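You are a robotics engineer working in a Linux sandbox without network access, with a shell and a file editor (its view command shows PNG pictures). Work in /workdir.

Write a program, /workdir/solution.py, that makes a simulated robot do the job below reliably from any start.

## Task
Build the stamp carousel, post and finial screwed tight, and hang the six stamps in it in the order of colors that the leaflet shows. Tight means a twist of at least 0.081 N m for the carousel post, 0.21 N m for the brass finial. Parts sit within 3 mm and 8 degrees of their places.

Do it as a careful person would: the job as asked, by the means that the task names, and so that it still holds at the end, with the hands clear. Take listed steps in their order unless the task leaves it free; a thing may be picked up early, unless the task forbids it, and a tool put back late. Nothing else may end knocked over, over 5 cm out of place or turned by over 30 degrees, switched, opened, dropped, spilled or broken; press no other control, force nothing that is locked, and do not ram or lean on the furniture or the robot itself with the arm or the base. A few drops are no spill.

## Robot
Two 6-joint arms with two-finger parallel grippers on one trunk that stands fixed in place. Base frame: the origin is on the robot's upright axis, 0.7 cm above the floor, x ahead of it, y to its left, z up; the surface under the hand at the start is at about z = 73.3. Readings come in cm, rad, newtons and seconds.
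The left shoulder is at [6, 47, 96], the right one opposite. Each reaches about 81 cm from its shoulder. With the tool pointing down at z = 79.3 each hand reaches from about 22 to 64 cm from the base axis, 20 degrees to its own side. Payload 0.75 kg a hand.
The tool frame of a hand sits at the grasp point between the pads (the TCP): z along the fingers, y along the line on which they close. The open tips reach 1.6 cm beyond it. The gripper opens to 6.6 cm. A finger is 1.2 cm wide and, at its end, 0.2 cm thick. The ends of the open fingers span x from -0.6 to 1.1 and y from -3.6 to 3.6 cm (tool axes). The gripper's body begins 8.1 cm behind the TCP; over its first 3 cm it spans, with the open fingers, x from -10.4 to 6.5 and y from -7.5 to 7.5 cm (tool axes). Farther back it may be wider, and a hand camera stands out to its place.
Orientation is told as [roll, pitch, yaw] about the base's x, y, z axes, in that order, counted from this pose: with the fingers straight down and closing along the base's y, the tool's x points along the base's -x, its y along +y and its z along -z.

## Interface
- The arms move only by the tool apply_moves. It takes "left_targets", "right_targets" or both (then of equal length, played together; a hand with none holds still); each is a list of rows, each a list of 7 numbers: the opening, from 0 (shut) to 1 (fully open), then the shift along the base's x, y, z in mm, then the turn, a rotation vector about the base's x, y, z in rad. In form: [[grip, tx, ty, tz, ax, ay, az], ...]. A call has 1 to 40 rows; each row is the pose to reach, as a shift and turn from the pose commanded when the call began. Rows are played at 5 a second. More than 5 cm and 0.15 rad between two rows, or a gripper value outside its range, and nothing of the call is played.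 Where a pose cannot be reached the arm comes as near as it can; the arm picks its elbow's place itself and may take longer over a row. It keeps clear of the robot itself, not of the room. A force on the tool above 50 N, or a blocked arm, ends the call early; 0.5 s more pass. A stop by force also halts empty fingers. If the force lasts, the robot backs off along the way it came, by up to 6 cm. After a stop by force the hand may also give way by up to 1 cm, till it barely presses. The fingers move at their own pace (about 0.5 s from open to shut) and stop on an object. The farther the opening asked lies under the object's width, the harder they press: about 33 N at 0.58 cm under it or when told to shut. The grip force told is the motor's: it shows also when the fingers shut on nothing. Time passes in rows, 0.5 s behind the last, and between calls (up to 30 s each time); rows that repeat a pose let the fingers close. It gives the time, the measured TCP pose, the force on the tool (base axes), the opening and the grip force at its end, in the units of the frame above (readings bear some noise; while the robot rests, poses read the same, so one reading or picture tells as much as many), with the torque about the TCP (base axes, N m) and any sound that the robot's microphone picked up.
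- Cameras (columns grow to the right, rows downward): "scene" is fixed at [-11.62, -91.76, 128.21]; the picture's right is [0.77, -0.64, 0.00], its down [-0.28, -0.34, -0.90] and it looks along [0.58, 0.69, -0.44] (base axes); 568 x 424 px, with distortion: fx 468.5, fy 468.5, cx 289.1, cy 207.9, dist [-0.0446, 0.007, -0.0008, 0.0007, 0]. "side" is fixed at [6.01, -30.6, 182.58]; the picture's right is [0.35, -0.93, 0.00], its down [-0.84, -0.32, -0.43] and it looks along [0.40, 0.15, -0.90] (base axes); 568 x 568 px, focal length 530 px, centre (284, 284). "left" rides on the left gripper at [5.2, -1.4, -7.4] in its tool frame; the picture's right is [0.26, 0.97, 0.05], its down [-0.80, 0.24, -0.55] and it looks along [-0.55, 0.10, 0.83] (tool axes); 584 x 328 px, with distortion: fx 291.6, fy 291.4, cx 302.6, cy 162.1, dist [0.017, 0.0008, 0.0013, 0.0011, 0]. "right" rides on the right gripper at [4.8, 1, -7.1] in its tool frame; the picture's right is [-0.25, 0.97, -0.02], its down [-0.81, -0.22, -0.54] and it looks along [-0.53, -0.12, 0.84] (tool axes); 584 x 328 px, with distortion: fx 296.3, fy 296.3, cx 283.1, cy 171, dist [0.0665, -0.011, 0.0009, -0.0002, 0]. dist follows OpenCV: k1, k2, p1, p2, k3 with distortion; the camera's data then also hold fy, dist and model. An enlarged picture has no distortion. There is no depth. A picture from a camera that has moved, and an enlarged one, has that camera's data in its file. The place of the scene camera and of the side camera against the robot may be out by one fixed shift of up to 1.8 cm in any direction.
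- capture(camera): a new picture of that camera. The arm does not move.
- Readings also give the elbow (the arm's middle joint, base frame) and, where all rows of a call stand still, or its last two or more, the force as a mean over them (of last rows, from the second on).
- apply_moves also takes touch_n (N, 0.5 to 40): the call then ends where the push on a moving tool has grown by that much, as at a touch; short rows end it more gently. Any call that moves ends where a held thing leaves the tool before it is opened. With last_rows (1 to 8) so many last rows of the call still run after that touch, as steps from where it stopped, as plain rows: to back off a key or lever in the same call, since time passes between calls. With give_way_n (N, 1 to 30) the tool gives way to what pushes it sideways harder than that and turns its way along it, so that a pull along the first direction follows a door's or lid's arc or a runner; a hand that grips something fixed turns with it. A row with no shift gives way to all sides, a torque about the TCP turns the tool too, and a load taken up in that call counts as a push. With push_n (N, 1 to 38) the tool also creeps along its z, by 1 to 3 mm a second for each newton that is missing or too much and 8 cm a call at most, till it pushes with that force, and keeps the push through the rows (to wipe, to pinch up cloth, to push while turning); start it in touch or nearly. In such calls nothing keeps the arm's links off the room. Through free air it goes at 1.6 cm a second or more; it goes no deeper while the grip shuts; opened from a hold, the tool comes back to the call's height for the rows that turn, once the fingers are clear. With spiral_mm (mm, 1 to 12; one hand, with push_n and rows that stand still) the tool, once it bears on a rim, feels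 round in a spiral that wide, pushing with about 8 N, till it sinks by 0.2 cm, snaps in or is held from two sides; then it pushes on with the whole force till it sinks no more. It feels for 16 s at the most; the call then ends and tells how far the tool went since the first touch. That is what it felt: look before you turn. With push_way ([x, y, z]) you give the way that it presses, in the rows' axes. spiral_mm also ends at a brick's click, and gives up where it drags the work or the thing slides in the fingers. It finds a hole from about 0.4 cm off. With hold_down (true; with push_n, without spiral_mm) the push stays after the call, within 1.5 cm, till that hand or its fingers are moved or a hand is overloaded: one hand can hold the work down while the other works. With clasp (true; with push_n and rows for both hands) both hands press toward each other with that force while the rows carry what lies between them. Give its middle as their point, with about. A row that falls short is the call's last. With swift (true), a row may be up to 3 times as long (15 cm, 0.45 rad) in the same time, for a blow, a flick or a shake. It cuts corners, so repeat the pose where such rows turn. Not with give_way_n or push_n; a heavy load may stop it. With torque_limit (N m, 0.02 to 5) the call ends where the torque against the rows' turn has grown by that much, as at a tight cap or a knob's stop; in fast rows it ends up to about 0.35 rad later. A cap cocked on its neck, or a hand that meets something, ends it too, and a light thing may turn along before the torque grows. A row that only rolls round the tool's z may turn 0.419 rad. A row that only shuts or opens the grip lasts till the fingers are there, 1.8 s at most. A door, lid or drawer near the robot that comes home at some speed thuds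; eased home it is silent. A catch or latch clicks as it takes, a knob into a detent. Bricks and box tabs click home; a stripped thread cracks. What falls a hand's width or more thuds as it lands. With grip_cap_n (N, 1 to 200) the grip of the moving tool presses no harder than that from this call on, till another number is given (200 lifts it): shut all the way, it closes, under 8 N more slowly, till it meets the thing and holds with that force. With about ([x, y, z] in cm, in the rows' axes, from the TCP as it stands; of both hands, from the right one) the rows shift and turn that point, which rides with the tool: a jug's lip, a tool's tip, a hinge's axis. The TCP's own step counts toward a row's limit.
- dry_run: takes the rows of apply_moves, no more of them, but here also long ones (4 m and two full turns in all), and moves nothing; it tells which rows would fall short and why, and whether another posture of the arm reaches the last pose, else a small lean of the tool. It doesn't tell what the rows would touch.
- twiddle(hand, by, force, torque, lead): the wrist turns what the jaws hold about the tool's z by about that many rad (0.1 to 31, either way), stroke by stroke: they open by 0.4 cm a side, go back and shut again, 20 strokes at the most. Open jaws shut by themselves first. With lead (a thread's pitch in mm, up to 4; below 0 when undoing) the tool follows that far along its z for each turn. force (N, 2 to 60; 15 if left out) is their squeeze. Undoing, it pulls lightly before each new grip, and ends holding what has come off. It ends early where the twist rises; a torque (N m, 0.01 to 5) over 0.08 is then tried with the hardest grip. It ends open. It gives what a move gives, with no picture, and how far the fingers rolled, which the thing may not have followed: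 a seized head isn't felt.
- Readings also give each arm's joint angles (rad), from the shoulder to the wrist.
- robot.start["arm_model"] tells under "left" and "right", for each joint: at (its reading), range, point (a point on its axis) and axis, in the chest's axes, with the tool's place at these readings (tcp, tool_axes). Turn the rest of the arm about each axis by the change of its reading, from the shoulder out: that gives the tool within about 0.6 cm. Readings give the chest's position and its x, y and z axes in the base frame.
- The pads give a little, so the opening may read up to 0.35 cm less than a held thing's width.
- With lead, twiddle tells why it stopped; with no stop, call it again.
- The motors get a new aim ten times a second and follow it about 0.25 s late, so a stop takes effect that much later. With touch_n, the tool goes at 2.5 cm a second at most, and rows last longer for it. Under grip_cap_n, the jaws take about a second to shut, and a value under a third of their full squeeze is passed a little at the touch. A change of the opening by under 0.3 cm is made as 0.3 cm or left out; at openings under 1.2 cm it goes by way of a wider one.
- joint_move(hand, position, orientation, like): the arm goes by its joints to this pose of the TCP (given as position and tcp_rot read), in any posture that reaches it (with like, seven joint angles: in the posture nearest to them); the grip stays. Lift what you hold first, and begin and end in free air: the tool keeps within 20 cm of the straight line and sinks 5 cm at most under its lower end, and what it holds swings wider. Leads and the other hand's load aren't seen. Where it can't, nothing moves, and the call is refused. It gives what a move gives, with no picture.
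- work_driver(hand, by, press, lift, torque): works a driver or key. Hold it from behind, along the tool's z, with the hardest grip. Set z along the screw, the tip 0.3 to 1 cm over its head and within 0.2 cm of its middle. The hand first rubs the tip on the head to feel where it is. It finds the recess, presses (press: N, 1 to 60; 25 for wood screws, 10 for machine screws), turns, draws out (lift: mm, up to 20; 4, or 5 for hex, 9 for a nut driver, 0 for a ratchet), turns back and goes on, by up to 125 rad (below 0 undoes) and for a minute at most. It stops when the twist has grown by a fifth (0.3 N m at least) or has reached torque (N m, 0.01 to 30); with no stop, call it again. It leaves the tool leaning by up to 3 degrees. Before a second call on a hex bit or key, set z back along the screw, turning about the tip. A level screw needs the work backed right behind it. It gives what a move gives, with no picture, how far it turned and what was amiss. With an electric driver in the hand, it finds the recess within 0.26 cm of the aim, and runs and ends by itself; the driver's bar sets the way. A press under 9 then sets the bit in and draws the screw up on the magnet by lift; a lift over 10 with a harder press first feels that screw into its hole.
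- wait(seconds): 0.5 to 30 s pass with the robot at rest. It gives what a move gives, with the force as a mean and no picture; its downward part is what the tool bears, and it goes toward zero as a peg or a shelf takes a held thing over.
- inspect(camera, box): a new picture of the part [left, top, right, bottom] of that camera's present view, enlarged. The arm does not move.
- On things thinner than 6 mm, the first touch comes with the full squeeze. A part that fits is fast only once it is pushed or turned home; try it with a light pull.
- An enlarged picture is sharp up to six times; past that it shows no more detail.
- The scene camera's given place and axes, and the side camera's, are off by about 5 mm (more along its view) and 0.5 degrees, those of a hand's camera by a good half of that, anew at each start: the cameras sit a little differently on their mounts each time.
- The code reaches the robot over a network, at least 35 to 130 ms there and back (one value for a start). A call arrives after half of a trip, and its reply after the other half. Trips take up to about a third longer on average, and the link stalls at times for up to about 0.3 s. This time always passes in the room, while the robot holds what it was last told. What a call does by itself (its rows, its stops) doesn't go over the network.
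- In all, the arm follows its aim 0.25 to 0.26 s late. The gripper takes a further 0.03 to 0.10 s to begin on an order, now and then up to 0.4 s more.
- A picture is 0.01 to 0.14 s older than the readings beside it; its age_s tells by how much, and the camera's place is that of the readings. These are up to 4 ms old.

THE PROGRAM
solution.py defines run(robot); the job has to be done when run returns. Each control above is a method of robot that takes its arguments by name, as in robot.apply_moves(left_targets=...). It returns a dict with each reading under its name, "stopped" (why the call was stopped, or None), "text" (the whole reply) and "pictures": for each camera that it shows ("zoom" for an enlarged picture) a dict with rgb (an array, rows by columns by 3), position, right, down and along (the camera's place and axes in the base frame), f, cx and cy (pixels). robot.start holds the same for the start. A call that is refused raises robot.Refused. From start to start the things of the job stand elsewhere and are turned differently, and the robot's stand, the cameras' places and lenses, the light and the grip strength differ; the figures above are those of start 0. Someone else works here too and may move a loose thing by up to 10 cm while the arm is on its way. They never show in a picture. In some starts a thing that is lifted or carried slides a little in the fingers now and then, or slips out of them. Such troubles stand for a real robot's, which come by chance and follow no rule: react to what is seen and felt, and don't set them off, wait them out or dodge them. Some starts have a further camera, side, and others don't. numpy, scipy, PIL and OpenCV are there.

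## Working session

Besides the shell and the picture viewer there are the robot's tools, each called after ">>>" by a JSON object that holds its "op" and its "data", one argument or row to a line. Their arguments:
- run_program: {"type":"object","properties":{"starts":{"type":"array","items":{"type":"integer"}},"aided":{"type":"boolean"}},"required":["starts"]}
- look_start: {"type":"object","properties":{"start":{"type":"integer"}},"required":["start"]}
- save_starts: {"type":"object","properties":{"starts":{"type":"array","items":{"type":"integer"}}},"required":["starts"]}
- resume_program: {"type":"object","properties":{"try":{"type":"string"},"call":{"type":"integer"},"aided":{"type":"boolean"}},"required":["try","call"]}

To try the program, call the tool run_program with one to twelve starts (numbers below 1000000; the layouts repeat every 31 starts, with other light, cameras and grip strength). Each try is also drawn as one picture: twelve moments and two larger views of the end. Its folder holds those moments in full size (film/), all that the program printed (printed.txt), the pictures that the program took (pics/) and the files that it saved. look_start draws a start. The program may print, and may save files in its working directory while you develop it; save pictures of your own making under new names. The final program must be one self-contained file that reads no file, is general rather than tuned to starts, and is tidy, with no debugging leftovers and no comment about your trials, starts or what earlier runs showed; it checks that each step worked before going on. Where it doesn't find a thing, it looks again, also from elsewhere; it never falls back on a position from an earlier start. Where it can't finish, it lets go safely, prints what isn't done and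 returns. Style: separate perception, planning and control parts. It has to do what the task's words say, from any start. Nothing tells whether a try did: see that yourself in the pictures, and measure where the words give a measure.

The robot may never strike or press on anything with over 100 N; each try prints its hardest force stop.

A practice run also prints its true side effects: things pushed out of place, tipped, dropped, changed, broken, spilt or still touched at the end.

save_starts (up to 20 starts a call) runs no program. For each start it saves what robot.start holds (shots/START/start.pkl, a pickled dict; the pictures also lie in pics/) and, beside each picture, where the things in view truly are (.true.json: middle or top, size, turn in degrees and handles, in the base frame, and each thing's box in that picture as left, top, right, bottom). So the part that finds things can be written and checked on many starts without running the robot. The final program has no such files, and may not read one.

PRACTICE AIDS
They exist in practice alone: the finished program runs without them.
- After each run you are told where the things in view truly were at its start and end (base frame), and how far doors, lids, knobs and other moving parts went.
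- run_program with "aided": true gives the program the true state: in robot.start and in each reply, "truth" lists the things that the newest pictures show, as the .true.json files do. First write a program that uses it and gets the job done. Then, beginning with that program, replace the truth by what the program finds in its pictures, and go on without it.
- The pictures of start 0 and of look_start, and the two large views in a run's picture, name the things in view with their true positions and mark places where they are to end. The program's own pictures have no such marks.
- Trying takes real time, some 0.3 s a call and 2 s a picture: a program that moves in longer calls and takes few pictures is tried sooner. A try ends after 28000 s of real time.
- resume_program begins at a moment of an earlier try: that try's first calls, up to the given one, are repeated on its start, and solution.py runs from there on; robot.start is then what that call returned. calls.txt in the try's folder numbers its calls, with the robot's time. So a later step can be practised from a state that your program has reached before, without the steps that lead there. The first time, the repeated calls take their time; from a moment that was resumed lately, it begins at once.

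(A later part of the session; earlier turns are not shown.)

```bash
cd /workdir/dev && cat src/55_hand.py src/60_skills.py
```

```text
# ======================================================================================
# Control: taking, carrying and putting down
# ======================================================================================

class Hand:
    """One arm at work in the scene. `load` is what it holds, posed in the tool's frame."""

    def __init__(self, arm):
        self.arm = arm
        self.scene = self.partner = self.load = self.view = None

    @property
    def held(self):
        return self.load.at(self.arm.pose @ self.load.pose)

    def require(self, reason):
        """Raises if the robot ended a move early."""
        if reason:
            raise Trouble(f"the {self.arm.side} arm stopped: {reason}")

    def planner(self):
        other = self.partner.arm
        obstacles = np.vstack([self.scene.obstacles(), hand_points(other.kinematics, other.posture)])
        return Planner(self.arm.kinematics, obstacles, self.scene.table + BOARD_THICKNESS, self.arm.opening, self.load)

    def go(self, posture):
        """Takes a free way to a posture."""
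        way = self.planner().route(self.arm.posture, posture)
        if way is None or self.arm.kinematics.slack(posture) < -0.1:
            raise Trouble(f"the {self.arm.side} arm has no free way")
        self.require(self.arm.sweep(way, 0.7 if self.load else 1.0))

    def travel(self, tool):
        """Takes a free way to a tool pose, once the other arm has made room."""
        self.partner.rest()
        self.go(self.arm.kinematics.solve(tool))

    def rest(self):
        if norm(self.arm.posture - rest_posture(self.arm)) > 0.1:
            self.go(rest_posture(self.arm))

    def move(self, tool, pace=0.5, touching=False):
        self.require(self.arm.glide(tool, pace, touching=touching))

    def open(self, width):
        if abs(self.arm.grip * FULL_OPENING - width) > 0.1:
            self.require(self.arm.set_grip(width))

    def tool_for(self, pose):
        """The tool's pose that puts the load at a pose."""
        return pose @ inverse(self.load.pose)

    def carry(self, pose, pace=0.3, touching=False):
        self.move(self.tool_for(pose), pace, touching)

    def align(self, pose, height=0.0, level=0.06):
        """Brings the point of the load's axis at this height finely to where the pose has it."""
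        self.arm.settle(self.tool_for(pose), self.load.level(height), level, 0.15)

    def grips(self, thing):
        return -0.6 < self.arm.opening - GRIPS[thing.kind].width * thing.scale < 0.35

    def look(self, slip=0.15):
        """Takes a picture, and sees in it how the load now sits in the fingers."""
        view = self.view = self.arm.look()
        if self.load:
            if not self.grips(self.load):
                raise Trouble(f"{self.load} is not in the fingers")
            spread = [slip, 0.08, slip, 0.015, GRIPS[self.load.kind].swing * slip, 0.25 * slip, 0]
            fit = refit(self.load.at(view.tool @ self.load.pose), [view], spread, self.scene.others(), view.tool)
            if not fit.convincing:
                raise Trouble(f"{self.load} is not seen in the fingers")
            self.load, view.carried = fit.thing.at(inverse(view.tool) @ fit.thing.pose), [fit.thing]
        return view

    def look_at(self, name, tool):
        """Takes a picture from a place near a tool pose where the fingers and the load hide little of a thing."""
        thing, others, kinematics = self.scene.things[name], self.scene.others(name), self.arm.kinematics
        self.partner.rest()
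        planner, steps = self.planner(), np.linspace(-12, 12, 9)
        tools = [shifted(tool, shift) for shift in box(steps, steps, (3, 6, 10, 14))]
        tools = [own for own in tools if planner.allows(kinematics.solve(own), 1.5)]
        if not tools:
            raise Trouble(f"there is no place to look at {thing} from")
        self.travel(max(tools, key=lambda own: min(share_in_sight(self.view.imagined(own), thing, others), 0.55)
                        - 0.015 * norm((own - tool)[:3, 3])))
        return self.look(0.3)

    def shut_on(self, thing, force=200):
        self.require(self.arm.set_grip(0.0, grip_cap_n=force))
        if not self.grips(thing):
            raise Trouble(f"the fingers missed {thing}")

    def seize(self, name):
        """Shuts the fingers on a thing that lies between them; from now on it is the load."""
        self.shut_on(self.scene.things[name])
        thing = self.scene.take(name)
        self.load = thing.at(inverse(self.arm.pose) @ thing.pose)
        self.load.pose[1, 3] -= self.load.level(GRIPS[thing.kind].height)[1]

    def approach(self, name, grasp):
        """Brings the open fingers round a thing, looking at it twice on the way."""
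        thing = self.scene.things[name]
        tilt = 0.02 * (lean(thing.pose) > 0.01)
        self.open(opening_for(thing))
        self.travel(backed(thing.pose @ grasp, HOVER))
        views = [self.look()]
        thing = self.scene.measure(name, views, freedom(0.5, 0.15, tilt, 0.06))
        self.move(backed(thing.pose @ grasp, HOVER / 2))
        self.move(thing.pose @ grasp, 0.3)
        views.append(self.look())
        thing = self.scene.measure(name, views, freedom(0.2, 0.2, tilt, 0.04))
        self.arm.settle(thing.pose @ grasp, TIPS * UP, 0.1, 0.12)

    def pick(self, name, grasp):
        """Grips a thing and lifts it; it goes back if it then sits badly in the fingers."""
        self.approach(name, grasp)
        self.seize(name)
        down = self.arm.pose
        self.move(shifted(down, Transfer.LIFT[0]), 0.3)
        try:
            self.look(0.3)
        except Trouble:
            self.move(shifted(down, 0.5 * UP), 0.2, touching=True)
            self.let_go()
            raise

    def let_go(self):
        thing = self.scene.put(self.held)
        self.load = None
        self.open(opening_for(thing))

    def back_off(self):
        self.move(backed(self.arm.pose, HOVER / 2), 0.3, touching=True)
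        self.move(backed(self.arm.pose, HOVER / 2))

    def put_down(self, pose):
        """Sets the load on the ground, which it finds by touch."""
        self.travel(self.tool_for(shifted(pose, Transfer.LIFT[0])))
        self.carry(shifted(pose, 1.8 * UP))
        with contextlib.suppress(Trouble):
            self.look(0.3)
        self.align(shifted(pose, 1.2 * UP), level=0.3)
        self.carry(shifted(pose, -0.3 * UP), 0.12, touching=True)
        self.require(self.arm.bear(0))
        self.let_go()
        self.back_off()

    def slide_foot(self, hook, site):
        """Draws the heavy foot over the table with the fingertips, which rest on it behind its boss."""
        self.approach("foot", hook)
        foot, start = self.scene.things["foot"], self.arm.pose
        way = (site - foot.level(0)) * [1, 1, 0]
        self.require(self.arm.bear(2))
        self.move(shifted(self.arm.pose, way + 1.3 * unit(way) - 0.4 * UP), 0.35, touching=True)
        self.move(shifted(self.arm.pose, -0.2 * unit(way)), touching=True)
        self.scene.put(foot.at(shifted(foot.pose, (self.arm.pose - start)[:3, 3] * [1, 1, 0])))
        self.back_off()
        self.scene.measure_carousel([self.look()], 0.6)

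    def withdraw(self):
        """Gets clear of the work, and puts down what is still in the fingers."""
        self.arm.pause()
        if self.arm.opening < 0.4:
            self.load = None
        cramped = self.planner().clearance(self.arm.posture) < 1.5
        if self.load:
            if cramped:
                self.move(shifted(self.arm.pose, 4 * UP), 0.3, touching=True)
            self.put_down(Transfer(self.scene, [self.arm], self.held, inverse(self.load.pose)[None]).parking_pose())
        elif cramped:
            if self.arm.grip == 0:
                self.open(self.arm.opening + FINGER_ROOM)
            self.back_off()
        self.rest()


# ======================================================================================
# Control: joining the parts
# ======================================================================================

def search_pattern(*radii):
    """No shift, then rings of level shifts."""
    return [np.zeros(3)] + [radius * heading(angle) for ring, radius in enumerate(radii, 1)
                            for angle in np.arange(6 * ring) * np.pi / 3 / ring]


class Screwing:
    """Screws the post onto the foot, or the finial onto the post, stroke by stroke."""

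    FIRST_ROLL, STROKE = -2.4, 4.7
    PRESS, HARD_PRESS = 3.0, 7.0

    def __init__(self, hand, name):
        self.hand, self.arm, self.scene = hand, hand.arm, hand.scene
        self.name, self.screw = name, SCREWS[name]
        self.drag = []

    @staticmethod
    def stud_top(scene, name):
        if name == "post":
            return scene.things["foot"].level(SHAPES["foot"].height)
        return scene.things["disc"].level(SHAPES["post"].height - POST_SHOULDER)

    def _over_stud(self, shift):
        """The pose of the load with its mouth at a shift from the top of the stud, and the wrist wound back."""
        mouth = self.stud_top(self.scene, self.name) + shift
        return make_pose(mouth, pointing_down(self.arm.kinematics, mouth, self.FIRST_ROLL) @ self.hand.load.pose)

    def _look_at_both(self, views, level):
        views.append(self.hand.look(level))
        self.scene.measure_carousel(views[-2:], level)
        load = self.hand.load
        if lean(load.pose, -UP) > 0.1 or norm(load.level(0)[:2]) > 0.45:
            raise Trouble(f"{load} sits askew in the fingers")

    def start(self):
        """Sets the load on the stud and turns it until the thread has centred it and draws it down."""
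        hand, views = self.hand, []
        hand.travel(hand.tool_for(self._over_stud(4 * UP)))
        self._look_at_both(views, 0.4)
        hand.carry(self._over_stud(1.0 * UP))
        self._look_at_both(views, 0.2)
        for attempt in range(4):
            hand.carry(self._over_stud(0.3 * UP * (attempt == 0)), 0.2, touching=attempt > 0)
            hand.align(self._over_stud(0.3 * UP * (attempt == 0)))
            hand.require(self.arm.bear(self.PRESS + 2))
            height = self.arm.pose[2, 3]
            self._turn(self.STROKE, 1.2)
            sinking = height - self.arm.pose[2, 3]
            self._look_at_both([], 0.2)
            offset = norm((hand.held.level(0) - self.stud_top(self.scene, self.name))[:2])
            if sinking > 0.025 and offset < 0.18 + 0.04 * attempt:
                hand.require(self.arm.bear(0))
                hand.let_go()
                self.scene.mount(self.name)
                return
            hand.require(self.arm.roll(-self.STROKE - 0.4))
        raise Trouble(f"the thread of {hand.load} does not catch")

    def finish(self):
        """Runs the part down until the twist rises, and tightens it."""
        hand = self.hand
        for stroke in range(1, 14):
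            near_end = (stroke + 1) * self.STROKE > (self.screw.turns - 1.2) * 2 * np.pi
            self._grip_anew(self.FIRST_ROLL, self.screw.off_axis, self.screw.grip_force)
            hand.require(self.arm.bear(self.PRESS))
            seated = self._turn(self.STROKE, 0.3 if near_end else 1.2, near_end)
            self._ease_and_open()
            if seated and self._tighten():
                return
        raise Trouble(f"the {self.name} does not get tight")

    def _grip_anew(self, roll, off_axis, force):
        hand, arm = self.hand, self.arm
        hand.require(arm.roll(roll - arm.posture[5] * arm.kinematics.mirror))
        thing = self.scene.measure(self.name, [hand.look()], freedom(0.25, 0.12))
        tool = (pointing_down(arm.kinematics, thing.level(self.screw.tips) + TIPS * UP, roll)
                @ make_pose([-off_axis, 0, 0]))
        if norm((tool - arm.pose)[:3, 3]) > 0.5:
            hand.move(tool, 0.3)
        arm.settle(tool, TIPS * UP, 0.1, 0.15)
        hand.shut_on(thing, force)

    def _ease_and_open(self):
        self.hand.require(self.arm.bear(0))
        self.hand.open(opening_for(self.scene.things[self.name]))

    def _turn(self, angle, step, watchful=False):
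        """Rolls in steps. Returns True if it stopped because the twist rose over what free turning takes."""
        count = int(np.ceil(angle / step))
        for _ in range(count):
            self.hand.require(self.arm.roll(angle / count))
            limit = np.median(self.drag) + 0.06 if watchful else np.inf
            if self.arm.twist() > limit - 0.01 and self.arm.twist(4) > limit:
                return True
            self.drag.append(self.arm.twist())
        return False

    def _tighten(self):
        """Twists with the hardest grip, leaning on the part so that the foot stays. Returns whether it is tight."""
        self._grip_anew(0.0, PAD_MIDDLE, 200)
        self.hand.require(self.arm.bear(self.HARD_PRESS))
        wanted, tight = np.median(self.drag) + 1.2 * self.screw.tight + 0.03, False
        for _ in range(25):
            self.hand.require(self.arm.roll(0.02))
            tight = self.arm.twist() > wanted - 0.02 and self.arm.twist(4) > wanted
            if tight:
                break
        self._ease_and_open()
        return tight


def measure_post(hand):
    """Looks at the top of the post from all round, which evens out the camera's errors."""
    scene, views = hand.scene, []
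    for roll in (-2.0, 0.0, 2.0):
        top = scene.things["post"].level(SHAPES["post"].height)
        hand.travel(pointing_down(hand.arm.kinematics, top + 3.2 * UP, roll))
        views.append(hand.look())
    scene.measure("post", views, freedom(0.15, 0.15))


def slip_disc_on(hand):
    """Feels with the disc's bore for the top of the post and lowers the disc onto the shoulder."""
    scene = hand.scene
    top = scene.things["post"].level(SHAPES["post"].height)

    def over_post(shift):
        return make_pose(top + shift, straightened(hand.held).pose)

    for shift in search_pattern(0.2, 0.4):
        hand.carry(over_post(shift + 1.0 * UP))
        hand.look(0.25)
        hand.carry(over_post(shift + 0.3 * UP), 0.2)
        hand.align(over_post(shift + 0.3 * UP))
        hand.require(hand.arm.bear(5))
        if hand.held.level(0)[2] < top[2] - 0.3:
            break
    else:
        raise Trouble("the disc does not find the post")
    depth = (SHAPES["post"].height - POST_SHOULDER) * scene.scale
    here = straightened(hand.held).pose
    for down in (0.5 * depth, depth + 0.25):
        hand.carry(shifted(here, (top[2] - down - here[2, 3]) * UP), 0.1, touching=True)
    if hand.held.level(0)[2] > top[2] - depth + 0.35:
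        raise Trouble("the disc does not go down on the post")
    hand.require(hand.arm.bear(0))
    hand.let_go()
    scene.mount("disc")
    hand.back_off()


class Hanging:
    """Leads a stamp's neck through a slot of the disc and lets the knob down on the seat."""

    def __init__(self, hand, number):
        self.hand, self.scene, self.number = hand, hand.scene, number

    @staticmethod
    def way_out(seat):
        """Shifts from a seat: up, out of the slot, and clear of the disc."""
        return [0.7 * UP, 2.8 * seat[:3, 1] + 0.7 * UP, 3.8 * seat[:3, 1] + 3.5 * UP]

    def _seat(self, shift=np.zeros(3)):
        return shifted(self.scene.seat_for(self.hand.held, self.number), shift)

    def _stage(self, number):
        return self._seat(self.way_out(self.scene.seat(self.number))[number])

    def lead_in(self, goal):
        """Brings the load from afar into its slot; `goal` tells which way round."""
        hand, scene = self.hand, self.scene
        views = [hand.look_at("disc", hand.tool_for(goal))]
        scene.measure_carousel(views, 0.5)
        hand.travel(hand.tool_for(self._stage(2)))
        hand.carry(self._stage(1))
        scene.measure_carousel(views + [hand.look()], 0.2)
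        hand.align(self._stage(1), KNOB_UNDERSIDE, 0.1)
        hand.carry(self._stage(0), 0.12, touching=True)

    def lead_out(self):
        for stage in range(3):
            self.hand.carry(self._stage(stage), 0.15, touching=True)

    def let_down(self):
        """Sets the load, whose neck is in the slot, on its seat, and sees from farther off how it sits."""
        hand, scene, name = self.hand, self.scene, self.hand.load.name
        try:
            scene.measure_carousel([hand.look()], 0.15)
            if norm((hand.held.level(KNOB_UNDERSIDE) - self._seat()[:3, 3])[:2]) > 0.9:
                raise Trouble(f"{hand.load} does not go into its slot")
            hand.align(self._seat(0.3 * UP), KNOB_UNDERSIDE, 0.07)
        except Trouble:
            if hand.grips(hand.load):
                self.lead_out()
            raise
        hand.carry(self._seat(), 0.1, touching=True)
        tool = hand.arm.pose
        hand.let_go()
        scene.mount(name)
        views = [hand.look()]
        hand.back_off()
        views.append(hand.look_at("disc", tool))
        scene.measure_carousel(views, 0.2)
        scene.measure(name, views, freedom(0.15, 0.1, yaw=0.06))
        if not scene.sits_well(name, self.number):
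            raise Trouble(f"{scene.things[name]} does not sit well")
```

```bash
cd /workdir/dev && cat src/70_job.py && cat h2.py h_log.py build.sh
```

```text
# ======================================================================================
# The job
# ======================================================================================

class Job:
    """The steps of the leaflet, each tried again after a fresh look round if it goes wrong."""

    TRIES = 5

    def __init__(self, robot):
        link = Link(robot)
        self.arms = [Arm(link, side) for side in SIDES]
        self.hands = {arm.side: Hand(arm) for arm in self.arms}
        self.hands["left"].partner, self.hands["right"].partner = self.hands["right"], self.hands["left"]
        self.scene = self.order = self.first_seat = None
        self.steps = [("read the leaflet and find the parts", self.get_to_know)]

    def run(self):
        """Does the steps. Returns those that are not done."""
        try:
            while self.steps:
                self.steps[0][1]()
                self.steps.pop(0)
        except Trouble as trouble:
            print(f"Stopped: {trouble}.")
        if self.scene:
            self.clear_hands()
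        return [name for name, _ in self.steps]

    def insist(self, step, *arguments):
        for attempt in range(self.TRIES):
            try:
                if attempt:
                    self.clear_hands()
                    self.look_round()
                return step(*arguments)
            except Trouble as trouble:
                print(f"Trouble: {trouble}.")
        raise Trouble(f"{self.TRIES} tries went wrong")

    def clear_hands(self):
        for hand in self.hands.values():
            hand.withdraw()

    @staticmethod
    def tour(arm, postures):
        """Pictures from postures high over the table."""
        views = []
        for posture in postures:
            if arm.sweep(np.linspace(arm.posture, posture, 30)[1:]):
                raise Trouble(f"the {arm.side} arm is held up")
            views.append(arm.look())
        arm.sweep(np.linspace(arm.posture, rest_posture(arm), 30)[1:])
        return views

    def get_to_know(self):
        """Calibrates the arms on the leaflet, reads it, finds the parts and sets up the other steps."""
        for arm in self.arms:
            arm.glide(shifted(arm.pose, (arm.kinematics.shoulder[2] + 10 - arm.pose[2, 3]) * UP), 1.0)
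            self.tour(arm, [])
        views, spot = [], np.array([69.0, -5.0, 87.0])
        for arm in self.arms:
            views += self.tour(arm, leaflet_postures(arm, spot, 10))
        calibration = Calibration(views, [arm.errors for arm in self.arms]).solve()
        self.order, leaflet = read_leaflet(calibration)
        self.scene = Scene(leaflet)
        for hand in self.hands.values():
            hand.scene = self.scene
        self.look_round()
        work = [("screw the post tight", self.screw_on, "post"), ("put the disc on", self.put_disc_on),
                ("screw the finial tight", self.screw_on, "finial")]
        work += [(f"hang the {colour} stamp", self.hang, colour) for colour in self.order]
        self.steps += [(name, functools.partial(self.insist, *call)) for name, *call in work]

    def look_round(self):
        views = []
        for attempt in range(3):
            for hand in self.hands.values():
                hand.open(FULL_OPENING)
                for posture in survey_postures(hand.arm, attempt):
                    if hand.planner().allows(posture, Planner.MARGIN):
                        hand.go(posture)
                        views.append(hand.look())
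                hand.rest()
            missing = self.scene.survey(views)
            if not missing:
                return
        raise Trouble("not found: " + ", ".join(str(Thing(name)) for name in missing))

    def fetch(self, name, poses, shifts):
        """Gets a thing into a hand that can take it to one of these poses. Returns the hand and the pose."""
        for _ in range(6):
            hop = Transfer(self.scene, self.arms, self.scene.things[name]).first_hop(poses, shifts)
            hand = self.hands[hop.side]
            hand.pick(hop.name, hop.grasp)
            if hop.final:
                return hand, hop.goal
            hand.put_down(hop.goal)
        raise Trouble(f"no good grip on {Thing(name)} was found")

    def set_foot(self):
        for _ in range(3):
            foot, site = self.scene.things["foot"], building_site(self.scene, self.arms)
            way = site - foot.level(0)
            if norm(way) < 1:
                return
            hop = Transfer(self.scene, self.arms, foot, hooks_of(foot, way)).best_grasp([way / 2, way])
            self.hands[hop.side].slide_foot(hop.grasp, site)
        raise Trouble("the foot does not come into reach")

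    def screw_on(self, name):
        if name == "post":
            self.set_foot()
        hand, _ = self.fetch(name, all_round(Screwing.stud_top(self.scene, name)), [4 * UP])
        screwing = Screwing(hand, name)
        screwing.start()
        screwing.finish()
        hand.back_off()
        if name == "post":
            measure_post(hand)
        else:
            self.scene.measure_carousel([hand.look()], 0.6)

    def put_disc_on(self):
        hand, goal = self.fetch("disc", all_round(self.scene.things["post"].level(POST_SHOULDER)), [5.5 * UP])
        hand.travel(hand.tool_for(shifted(goal, 5.5 * UP)))
        slip_disc_on(hand)

    def hang(self, colour):
        """The first three stamps get the seats that are farthest from where the stamps lie."""
        scene = self.scene
        if self.first_seat is None:
            shoulder = min((arm.kinematics.shoulder for arm in self.arms),
                           key=lambda point: sum(norm(point - scene.things[name].middle) for name in COLOURS))
            self.first_seat = max(range(6), key=lambda number: norm(scene.seat(number + 1)[:3, 3] - shoulder))
        number = self.first_seat + self.order.index(colour)
        seat = scene.seat(number)
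        if colour in scene.mounted:
            stamp = scene.things[colour]
            hop = Transfer(scene, self.arms, stamp).best_grasp(Hanging.way_out(seat))
            hand = self.hands[hop.side]
            hand.pick(colour, hop.grasp)
        else:
            hand, goal = self.fetch(colour, [seat, turned(seat, np.pi * UP)], Hanging.way_out(seat))
            Hanging(hand, number).lead_in(goal)
        Hanging(hand, number).let_down()


def run(robot):
    left_over = Job(robot).run()
    print("Not done: " + "; ".join(left_over) + "." if left_over else "The carousel is built and the stamps hang in it.")

def truthgap(t):
    x=TRUTH.get(LONG.get(t.name))
    return x and 'vsT %s Tyaw %d tilt %d'%(((t.middle-x['centre'])*10).round().astype(int),x['yaw'],x['tilt'])
def brief(*ns): return ' '.join('%s%s/%d/%d'%(n[:3],TRUTH[LONG[n]]['centre'],TRUTH[LONG[n]]['yaw'],TRUTH[LONG[n]]['tilt']) for n in ns if LONG[n] in TRUTH)
def hook(cls,name,after=None,before=None):
    f=getattr(cls,name)
    def g(*a,**k):
        b=before and before(*a,**k);r=f(*a,**k)
        if after: after(r,b,*a,**k)
        return r
    g.__name__=name;setattr(cls,name,g)
def _fit(r,b,f,*a):
    if f.count>100:
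        log('   fit q%.2f s%.1f'%(f.quality,f.seen),show(f.thing),'d',((f.thing.middle-b)*10).round(1),truthgap(f.thing));f.views[-1].__dict__.setdefault('fits',[]).append(f.thing.at(f.thing.pose.copy()))
hook(Fit,'solve',_fit,lambda f,*a:f.thing.middle)
hook(Calibration,'solve',lambda r,b,c:log('cal %.2f'%c.misfit,c.point,*[np.r_[np.degrees(e.values[:6]),e.values[6:9]*10].round(1) for e in c.errors]))
hook(Scene,'survey',lambda r,b,s,*a,**k:log('SURVEY missing',r,'table %.1f s %s'%(s.table,s.scale),*['\n      %s %s'%(show(t),truthgap(t)) for t in s.things.values()]))
hook(Search,'accept',lambda r,b,s,fits,*a:log('   accept',len(r),fits and fits[0].thing.kind,np.array(sorted([f.evidence for f in fits])[::-1][:9])))
hook(Transfer,'first_hop',lambda h,b,*a:log('HOP',h.name,h.side,'tilt %d cost %.1f'%(180-np.degrees(lean(h.grasp)),h.cost),h.goal[:3,3],h.final))
hook(Hand,'go',lambda r,b,h,q:log('   go',h.arm.side,q,((h.arm.pose-h.arm.kinematics.forward(q))[:3,3]*10).round(1)))
hook(Hand,'move',lambda r,b,h,P,*a,**k:log('   move err',((h.arm.pose-P)[:3,3]*10).round(1),state(h.arm)))
hook(Hand,'look',lambda r,b,h,*a:h.load and log('   in hand',h.load.level(GRIPS[h.load.kind].height),np.degrees(h.load.pose[:3,2]).round(1),'w',h.arm.opening))
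hook(Hand,'shut_on',lambda r,b,h,t,*a:log('   shut %.2f'%(h.arm.opening-GRIPS[t.kind].width*t.scale),state(h.arm)))
hook(Arm,'settle',lambda r,b,a,P,*x,**k:log('   settle',r,NCALL[0]-b,((a.pose-P)[:3,3]*10).round(1)),lambda *a,**k:NCALL[0])
hook(Arm,'bear',lambda r,b,a,F:log('   bear',F,'moved',((a.pose[:3,3]-b)*10).round(1),state(a)),lambda a,F:a.pose[:3,3])
TW=[]
hook(Arm,'twist',lambda r,b,a,n=1:(not TW or TW[-1][0]!=NCALL[0]) and TW.append((NCALL[0],'%d%s'%(r*100,'*'*(n>1)))))
def _tw(r,b,s,*a): log('   turn',r,'moved',((s.arm.pose[:3,3]-b)*10).round(1),' '.join(x[1] for x in TW),s.arm.read('ft_force'),brief('foot',s.name));TW.clear()
for _n in('_turn','_tighten'): hook(Screwing,_n,_tw,lambda s,*a:s.arm.pose[:3,3])
hook(Screwing,'_look_at_both',lambda r,b,s,*a:log('   MOUTH',((s.hand.held.level(0)-s.stud_top(s.scene,s.name))*10).round(1),brief('foot',s.name)))
def _sits(r,b,s,name,number):
    t=s.things[name];p=t.at(s.seat_for(t,number));S=s.seat(number);log('   SITS',r,((t.level(4.3)-p.level(4.3))@S[:3,:3]*10).round(1),np.degrees(rotation_vector(t.pose@inverse(p.pose))).round(1),trueseat(name,s.scale))
def trueseat(n,sc):
    if LONG[n] not in TRUTH: return ''
    d,t=TRUTH[LONG['disc']],TRUTH[LONG[n]];v=np.array(t['centre'])-d['centre'];a=np.degrees(azimuth(v));da=wrap(a-d['yaw'],60)
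    return 'TRUE tan %.1f rad %.1f dz %.1f yaw %.0f tilt %d'%(-np.radians(da)*52,(norm(v[:2])-5.2*sc)*10,v[2],wrap(t['yaw']-(a-da)-90,180),t['tilt'])
hook(Scene,'sits_well',_sits)
def _ti(self,*a): Exception.__init__(self,*a);log('TROUBLE',*a)
Trouble.__init__=_ti
def _ck(job,step,*a):
    job.arms[0].link.call('wait',seconds=.5);log('STEP',job.steps[0][0],'cpu %d'%time.process_time());dump((job,TRUTH),'ck_%d.pkl'%NCALL[0])
hook(Job,'insist',None,_ck)
def run(robot):
    try:
        f=open('/workdir/dev/resume.txt').read().strip()
        if f:
            job,T=undump('/workdir/runs/'+f);TRUTH.update(T);l=job.arms[0].link;l.robot=robot;l.readings=robot.start;NCALL[0]=int(f[:-4].split('_')[-1])
        else: job=Job(robot)
        r=job.run();log('END',r);print('left:',r)
    except Exception: log(traceback.format_exc());print('ERR')
    dump(VIEWS,'views.pkl');dump(({a:b for a,b in robot.start.items() if a!='pictures'},CALLS),'calls.pkl')

# ---- development harness
import pickle,time,sys,os,traceback
cv2.setNumThreads(1)
np.set_printoptions(precision=2,suppress=True,linewidth=200)
_LOG=None;TRUTH={};VIEWS=[];CALLS=[];NCALL=[0]
def log(*a):
    global _LOG
    if _LOG is None: _LOG=open('log.txt','w')
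    print('[%d]'%NCALL[0],*a,file=_LOG,flush=True)
_call=Link.call
_std=('_position','_tcp_rot','_ft_force','_mean force','_moment','_gripper_width','_finger_force','_joint angles','_elbow')
def _logged(self,name,**k):
    NCALL[0]+=1
    r=_call(self,name,**k)
    CALLS.append((NCALL[0],name,k,{a:b for a,b in r.items() if a not in('pictures','text')}))
    TRUTH.update({t['name']:t for t in r.get('truth',[])})
    x={a:b for a,b in r.items() if b is not None and not a.endswith(_std) and a not in('text','clock','truth','pictures','taken','chest position','chest axes','stops so far') and 'allow a turn' not in a and 'stopped in' not in a and name!='inspect'}
    if x: log('   reply',name,{a:b for a,b in k.items() if 'targets' not in a},x)
    return r
Link.call=_logged
_view0=Arm._view
def _v(self,p):
    v=_view0(self,p);v.number=NCALL[0];v.side=self.side;VIEWS.append(v);return v
Arm._view=_v
def state(a): return '%s p%s lean%s F%s M%s w%.2f g%.0f'%(a.side,a.pose[:3,3],np.degrees(a.pose[:2,2]),a.read('ft_force'),a.read('moment'),a.opening,a.read('finger_force'))
NAMES={'carousel foot':'foot','carousel post':'post','stamp holder disc':'disc','brass finial':'finial',**{c+' office stamp':c for c in COLOURS}}
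LONG={v:k for k,v in NAMES.items()}
def tr(n): t=TRUTH.get(LONG[n]);return t and 'TRUE %s %s yaw %s tilt %s z %s'%(n,t['centre'],t['yaw'],t['tilt'],t['foot_top_z'])
def show(t): return '%s p%s lean%s yaw%.0f s%.3f'%(t.name,t.pose[:3,3],np.degrees(t.pose[:2,2]),np.degrees(azimuth(t.pose[:3,0])),t.scale)
def _mod(): sys.modules.setdefault(__name__,type(sys)(__name__)).__dict__.update(globals())
def dump(o,f): _mod();pickle.dump(o,open(f,'wb'))
def undump(f): _mod();return pickle.load(open(f,'rb'))
Link.__getstate__=lambda s:{'robot':None}
Thing.__getstate__=lambda s:(s.name,s.scale,s.pose)
Thing.__setstate__=lambda s,x:s.__init__(*x)
#!/bin/bash
# usage: build.sh [extra files appended]
cd /workdir/dev; cat src/*.py "$@" > /workdir/solution.py; python3 -m py_compile /workdir/solution.py && wc -l /workdir/solution.py
```

```bash
cd /workdir/dev && cat ed.py sm.sh && cat src/25_fit.py
```

```text
def sub(p,*pairs):
    s=open(p).read()
    for a,b in pairs:
        assert a in s,(p,a);s=s.replace(a,b)
    open(p,'w').write(s)
def cut(p,a,b,new=''):
    s=open(p).read();i=s.index(a);j=s.index(b,i) if b else len(s);open(p,'w').write(s[:i]+new+s[j:])
#!/bin/bash
# sm.sh runprefix [pattern]
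for d in $(ls -dv /workdir/runs/$1*); do echo "== $(basename $d)"; grep -h "${2:-TROUBLE\|END\|Error\|reply}" $d/log.txt | sed 's/  */ /g; s/\[ /[/g' | cut -c1-${3:-170}; done
# ======================================================================================
# Perception: fitting a shape to the edges in pictures
# ======================================================================================

def in_sight(view, points, others):
    """Which points the picture shows, clear of its border, the fingers and other things."""
    pixels = view.project(points)
    clear = ((pixels > 4) & (pixels < view.size - 5)).all(axis=1)
    to_tool = inverse(view.tool)
    hand = hand_solid(round(view.opening, 1))
    clear[clear] = ~hand.hides(place(to_tool, view.eye), place(to_tool, points[clear]), 0.12)
    for other in [*others, *view.carried]:
        if np.any(norm(np.cross(unit(points - view.eye), other.middle - view.eye)) < other.reach + 0.5):
            clear[clear] = ~other.hides(view.eye, points[clear], 0.08)
    return clear


def edge_points(view, thing, count):
    """Points spread over the edges that a thing shows, the edges' way in the picture, and which are on its outline."""
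    starts, ends, outline = thing.shape.edges_seen(thing.own(view.eye))
    starts, ends = thing.points(starts), thing.points(ends)
    spans = view.project(ends) - view.project(starts)
    way = np.r_[0, np.cumsum(np.minimum(norm(spans), 600))]
    stations = np.interp((np.arange(count) + 0.5) / count * way[-1], way, np.arange(len(way)))
    edge = stations.astype(int)
    points = starts[edge] + (stations - edge)[:, None] * (ends - starts)[edge]
    bare = ~thing.hides(view.eye, points, -0.04)
    return points[bare], unit(spans[edge[bare]]), outline[edge[bare]]


def share_in_sight(view, thing, others):
    """How much of a thing's outline a picture shows."""
    starts, ends, outline = thing.shape.edges_seen(thing.own(view.eye))
    clear = in_sight(view, thing.points((starts + ends)[outline] / 2), others)
    return np.average(clear, weights=norm(ends - starts)[outline])


class EdgeProbes:
    """Short lines across a thing's expected edges in one picture, and the edges that they meet."""

    HALF = 22

    def __init__(self, view, thing, others, count):
        points, along, outline = edge_points(view, thing, count)
        keep = in_sight(view, points, others)
        self.share = keep.sum() / max(len(keep), 1)
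        if self.share < 0.25:
            points, along, outline = edge_points(view, thing, 3 * count)
            keep = in_sight(view, points, others)
        self.view, self.points, self.along, self.outline = view, points[keep], along[keep], outline[keep]
        self.across = self.along[:, ::-1] * [1, -1]
        self.pixels = view.project(self.points)
        self.density = view.focal[0] / norm(thing.middle - view.eye)
        slopes = np.column_stack([np.sum((view.project(self.points + 0.01 * axis) - self.pixels) * self.across, axis=1)
                                  for axis in np.eye(3)]) / 0.01
        lever = self.points - thing.pose[:3, 3]
        self.jacobian = np.column_stack([slopes, np.cross(lever, slopes), np.sum(lever * slopes, axis=1)])
        self.step = self.strength = self.fine = None

    def feel(self, reach):
        """Looks for edges up to `reach` pixels to either side."""
        self.step = max(reach / self.HALF, 0.7)
        offsets = np.arange(-self.HALF - 2, self.HALF + 3) * self.step
        lines = self.pixels[:, None] + offsets[:, None] * self.across[:, None]
        image = self.view.softened(self.step)
        sideways = max(self.step, 1.5) * self.along[:, None]
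        before, middle, after = (sample(image, lines + k * sideways) for k in (-1, 0, 1))
        mean = (before + middle + after) / 3
        rise = norm(mean[:, 2:] - mean[:, :-2])
        slant = norm(after - before)[:, 2:-2] * self.step / max(self.step, 1.5)
        low, top, high = rise[:, :-2], rise[:, 1:-1], rise[:, 2:]
        contrast = np.maximum(top - 1.5 * slant, 0) * (top > low) * (top >= high)
        self.strength = (contrast ** 2 / (contrast ** 2 + 7.0 ** 2)
                         * (0.6 + 0.4 * top / np.maximum(top.max(axis=1, keepdims=True), 1e-6))).astype(np.float32)
        self.fine = (np.arange(-self.HALF, self.HALF + 1) + peak_offset(low, top, high)) * self.step


class Fit:
    """A thing's pose (and size) fitted to pictures.

    `spread` tells how far the guess may be out: three shifts and three turns in `axes`, and the size.
    `quality` is the share of the outline in sight that lies on edges, `seen` how many whole outlines are in sight.
    """

    VIEW_ERROR = 0.05

    def __init__(self, guess, views, spread, others=(), axes=np.eye(3), count=160):
        self.thing, self.views, self.others, self.count = guess.at(guess.pose), views, others, count
        self.basis = np.eye(7)
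        self.basis[:3, :3] = self.basis[3:6, 3:6] = axes[:3, :3]
        self.basis *= spread
        self.moved = np.zeros(7)
        self.quality = self.seen = 0.0

    @property
    def evidence(self):
        return self.quality * self.seen / (self.seen + 0.4)

    @property
    def convincing(self):
        return self.quality > 0.25 and self.seen > 0.02

    def solve(self, shares=(1.0, 0.4, 0.12, 0.04)):
        dice = np.random.default_rng(0)
        for share in shares:
            probes = [EdgeProbes(view, self.thing, self.others, self.count) for view in self.views
                      if view.shows(self.thing.middle, -self.thing.reach)]
            probes = [own for own in probes if len(own.points) >= 8]
            if not probes:
                self.quality = self.seen = 0.0
                break
            self._improve(probes, share, dice)
        return self

    def _improve(self, probes, share, dice):
        blocks = []
        for k, own in enumerate(probes):
            block = np.zeros((len(own.points), 7 + 2 * len(probes)))
            block[:, :7] = own.jacobian @ self.basis
            block[:, 7 + 2 * k:9 + 2 * k] = own.across * own.density * self.VIEW_ERROR * (len(probes) > 1)
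            own.feel(2.2 * share * np.percentile(norm(block[:, :7]), 80) + 0.1 * own.density)
            blocks.append(block)
        jacobian = np.vstack(blocks)
        strength, fine = np.vstack([own.strength for own in probes]), np.vstack([own.fine for own in probes])
        steps = np.concatenate([np.full(len(own.points), own.step) for own in probes])
        blur = np.concatenate([np.full(len(own.points), max(0.7 * own.step, 0.015 * own.density)) for own in probes])
        outline = np.concatenate([own.outline for own in probes])
        weights = np.where(outline, 0.25, 0.12)
        prior = np.r_[self.moved, np.zeros(2 * len(probes))]
        change = np.zeros(len(prior))
        change[:7] = self._search(jacobian[:, :7] / steps[:, None], strength * weights[:, None], share, dice)
        for width in (3.0, 2.4, 1.9, 1.5, 1.2, 1.0):
            off = fine - (jacobian @ change)[:, None]
            pull = strength * np.exp(-0.5 * (off / (width * blur[:, None])) ** 2)
            trust = weights / (pull.sum(axis=1) + 0.15) / (width * blur) ** 2
            change += np.linalg.solve((jacobian.T * trust * pull.sum(axis=1)) @ jacobian + np.eye(len(prior)),
                                      jacobian.T @ (trust * np.sum(pull * off, axis=1)) - prior - change)
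        hits = np.max(strength * (abs(off) < 2 * blur[:, None]), axis=1)
        self.quality = np.sum(hits * outline) / max(outline.sum(), 1)
        self.seen = sum(own.share for own in probes)
        self.moved += change[:7]
        step = self.basis @ change[:7]
        self.thing.pose = shifted(turned(self.thing.pose, step[3:6]), step[:3])
        self.thing.scale *= 1 + step[6]

    def _search(self, jacobian, strength, share, dice):
        """The change that lays most probes on edges, by ever narrower random search."""
        best, rows = np.zeros((1, 7)), np.arange(len(strength)) * strength.shape[1]
        for size, width in ((1.0, 2.5), (0.4, 1.6), (0.15, 1.1)):
            gain = np.minimum(cv2.GaussianBlur(strength, (13, 1), width) * 2.5 * width, strength.max(axis=1)[:, None])
            gain[:, [0, -1]] = 0
            tries = np.vstack([best, best[dice.integers(len(best), size=300)] + dice.normal(0, size * share, (300, 7))])
            columns = np.clip(tries @ jacobian.T + EdgeProbes.HALF + 0.5, 0, 2 * EdgeProbes.HALF).astype(int)
            scores = 2 * gain.ravel()[rows + columns].sum(axis=1) - 0.5 * np.sum((tries + self.moved) ** 2, axis=1)
            best = tries[np.argsort(-scores)[:6]]
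        return best[0]


def refit(guess, views, spread, others, axes=np.eye(3)):
    """A fit near the guess, or one from a wider search if that is clearly better."""
    fit = Fit(guess, views, spread, others, axes).solve()
    if fit.quality < 0.6:
        wide = Fit(guess, views, 3 * np.array(spread), others, axes).solve((1.0, 0.4, 0.12, 0.04, 0.015))
        if wide.evidence > max(fit.evidence + 0.08, 0.25):
            return wide
    return fit
```

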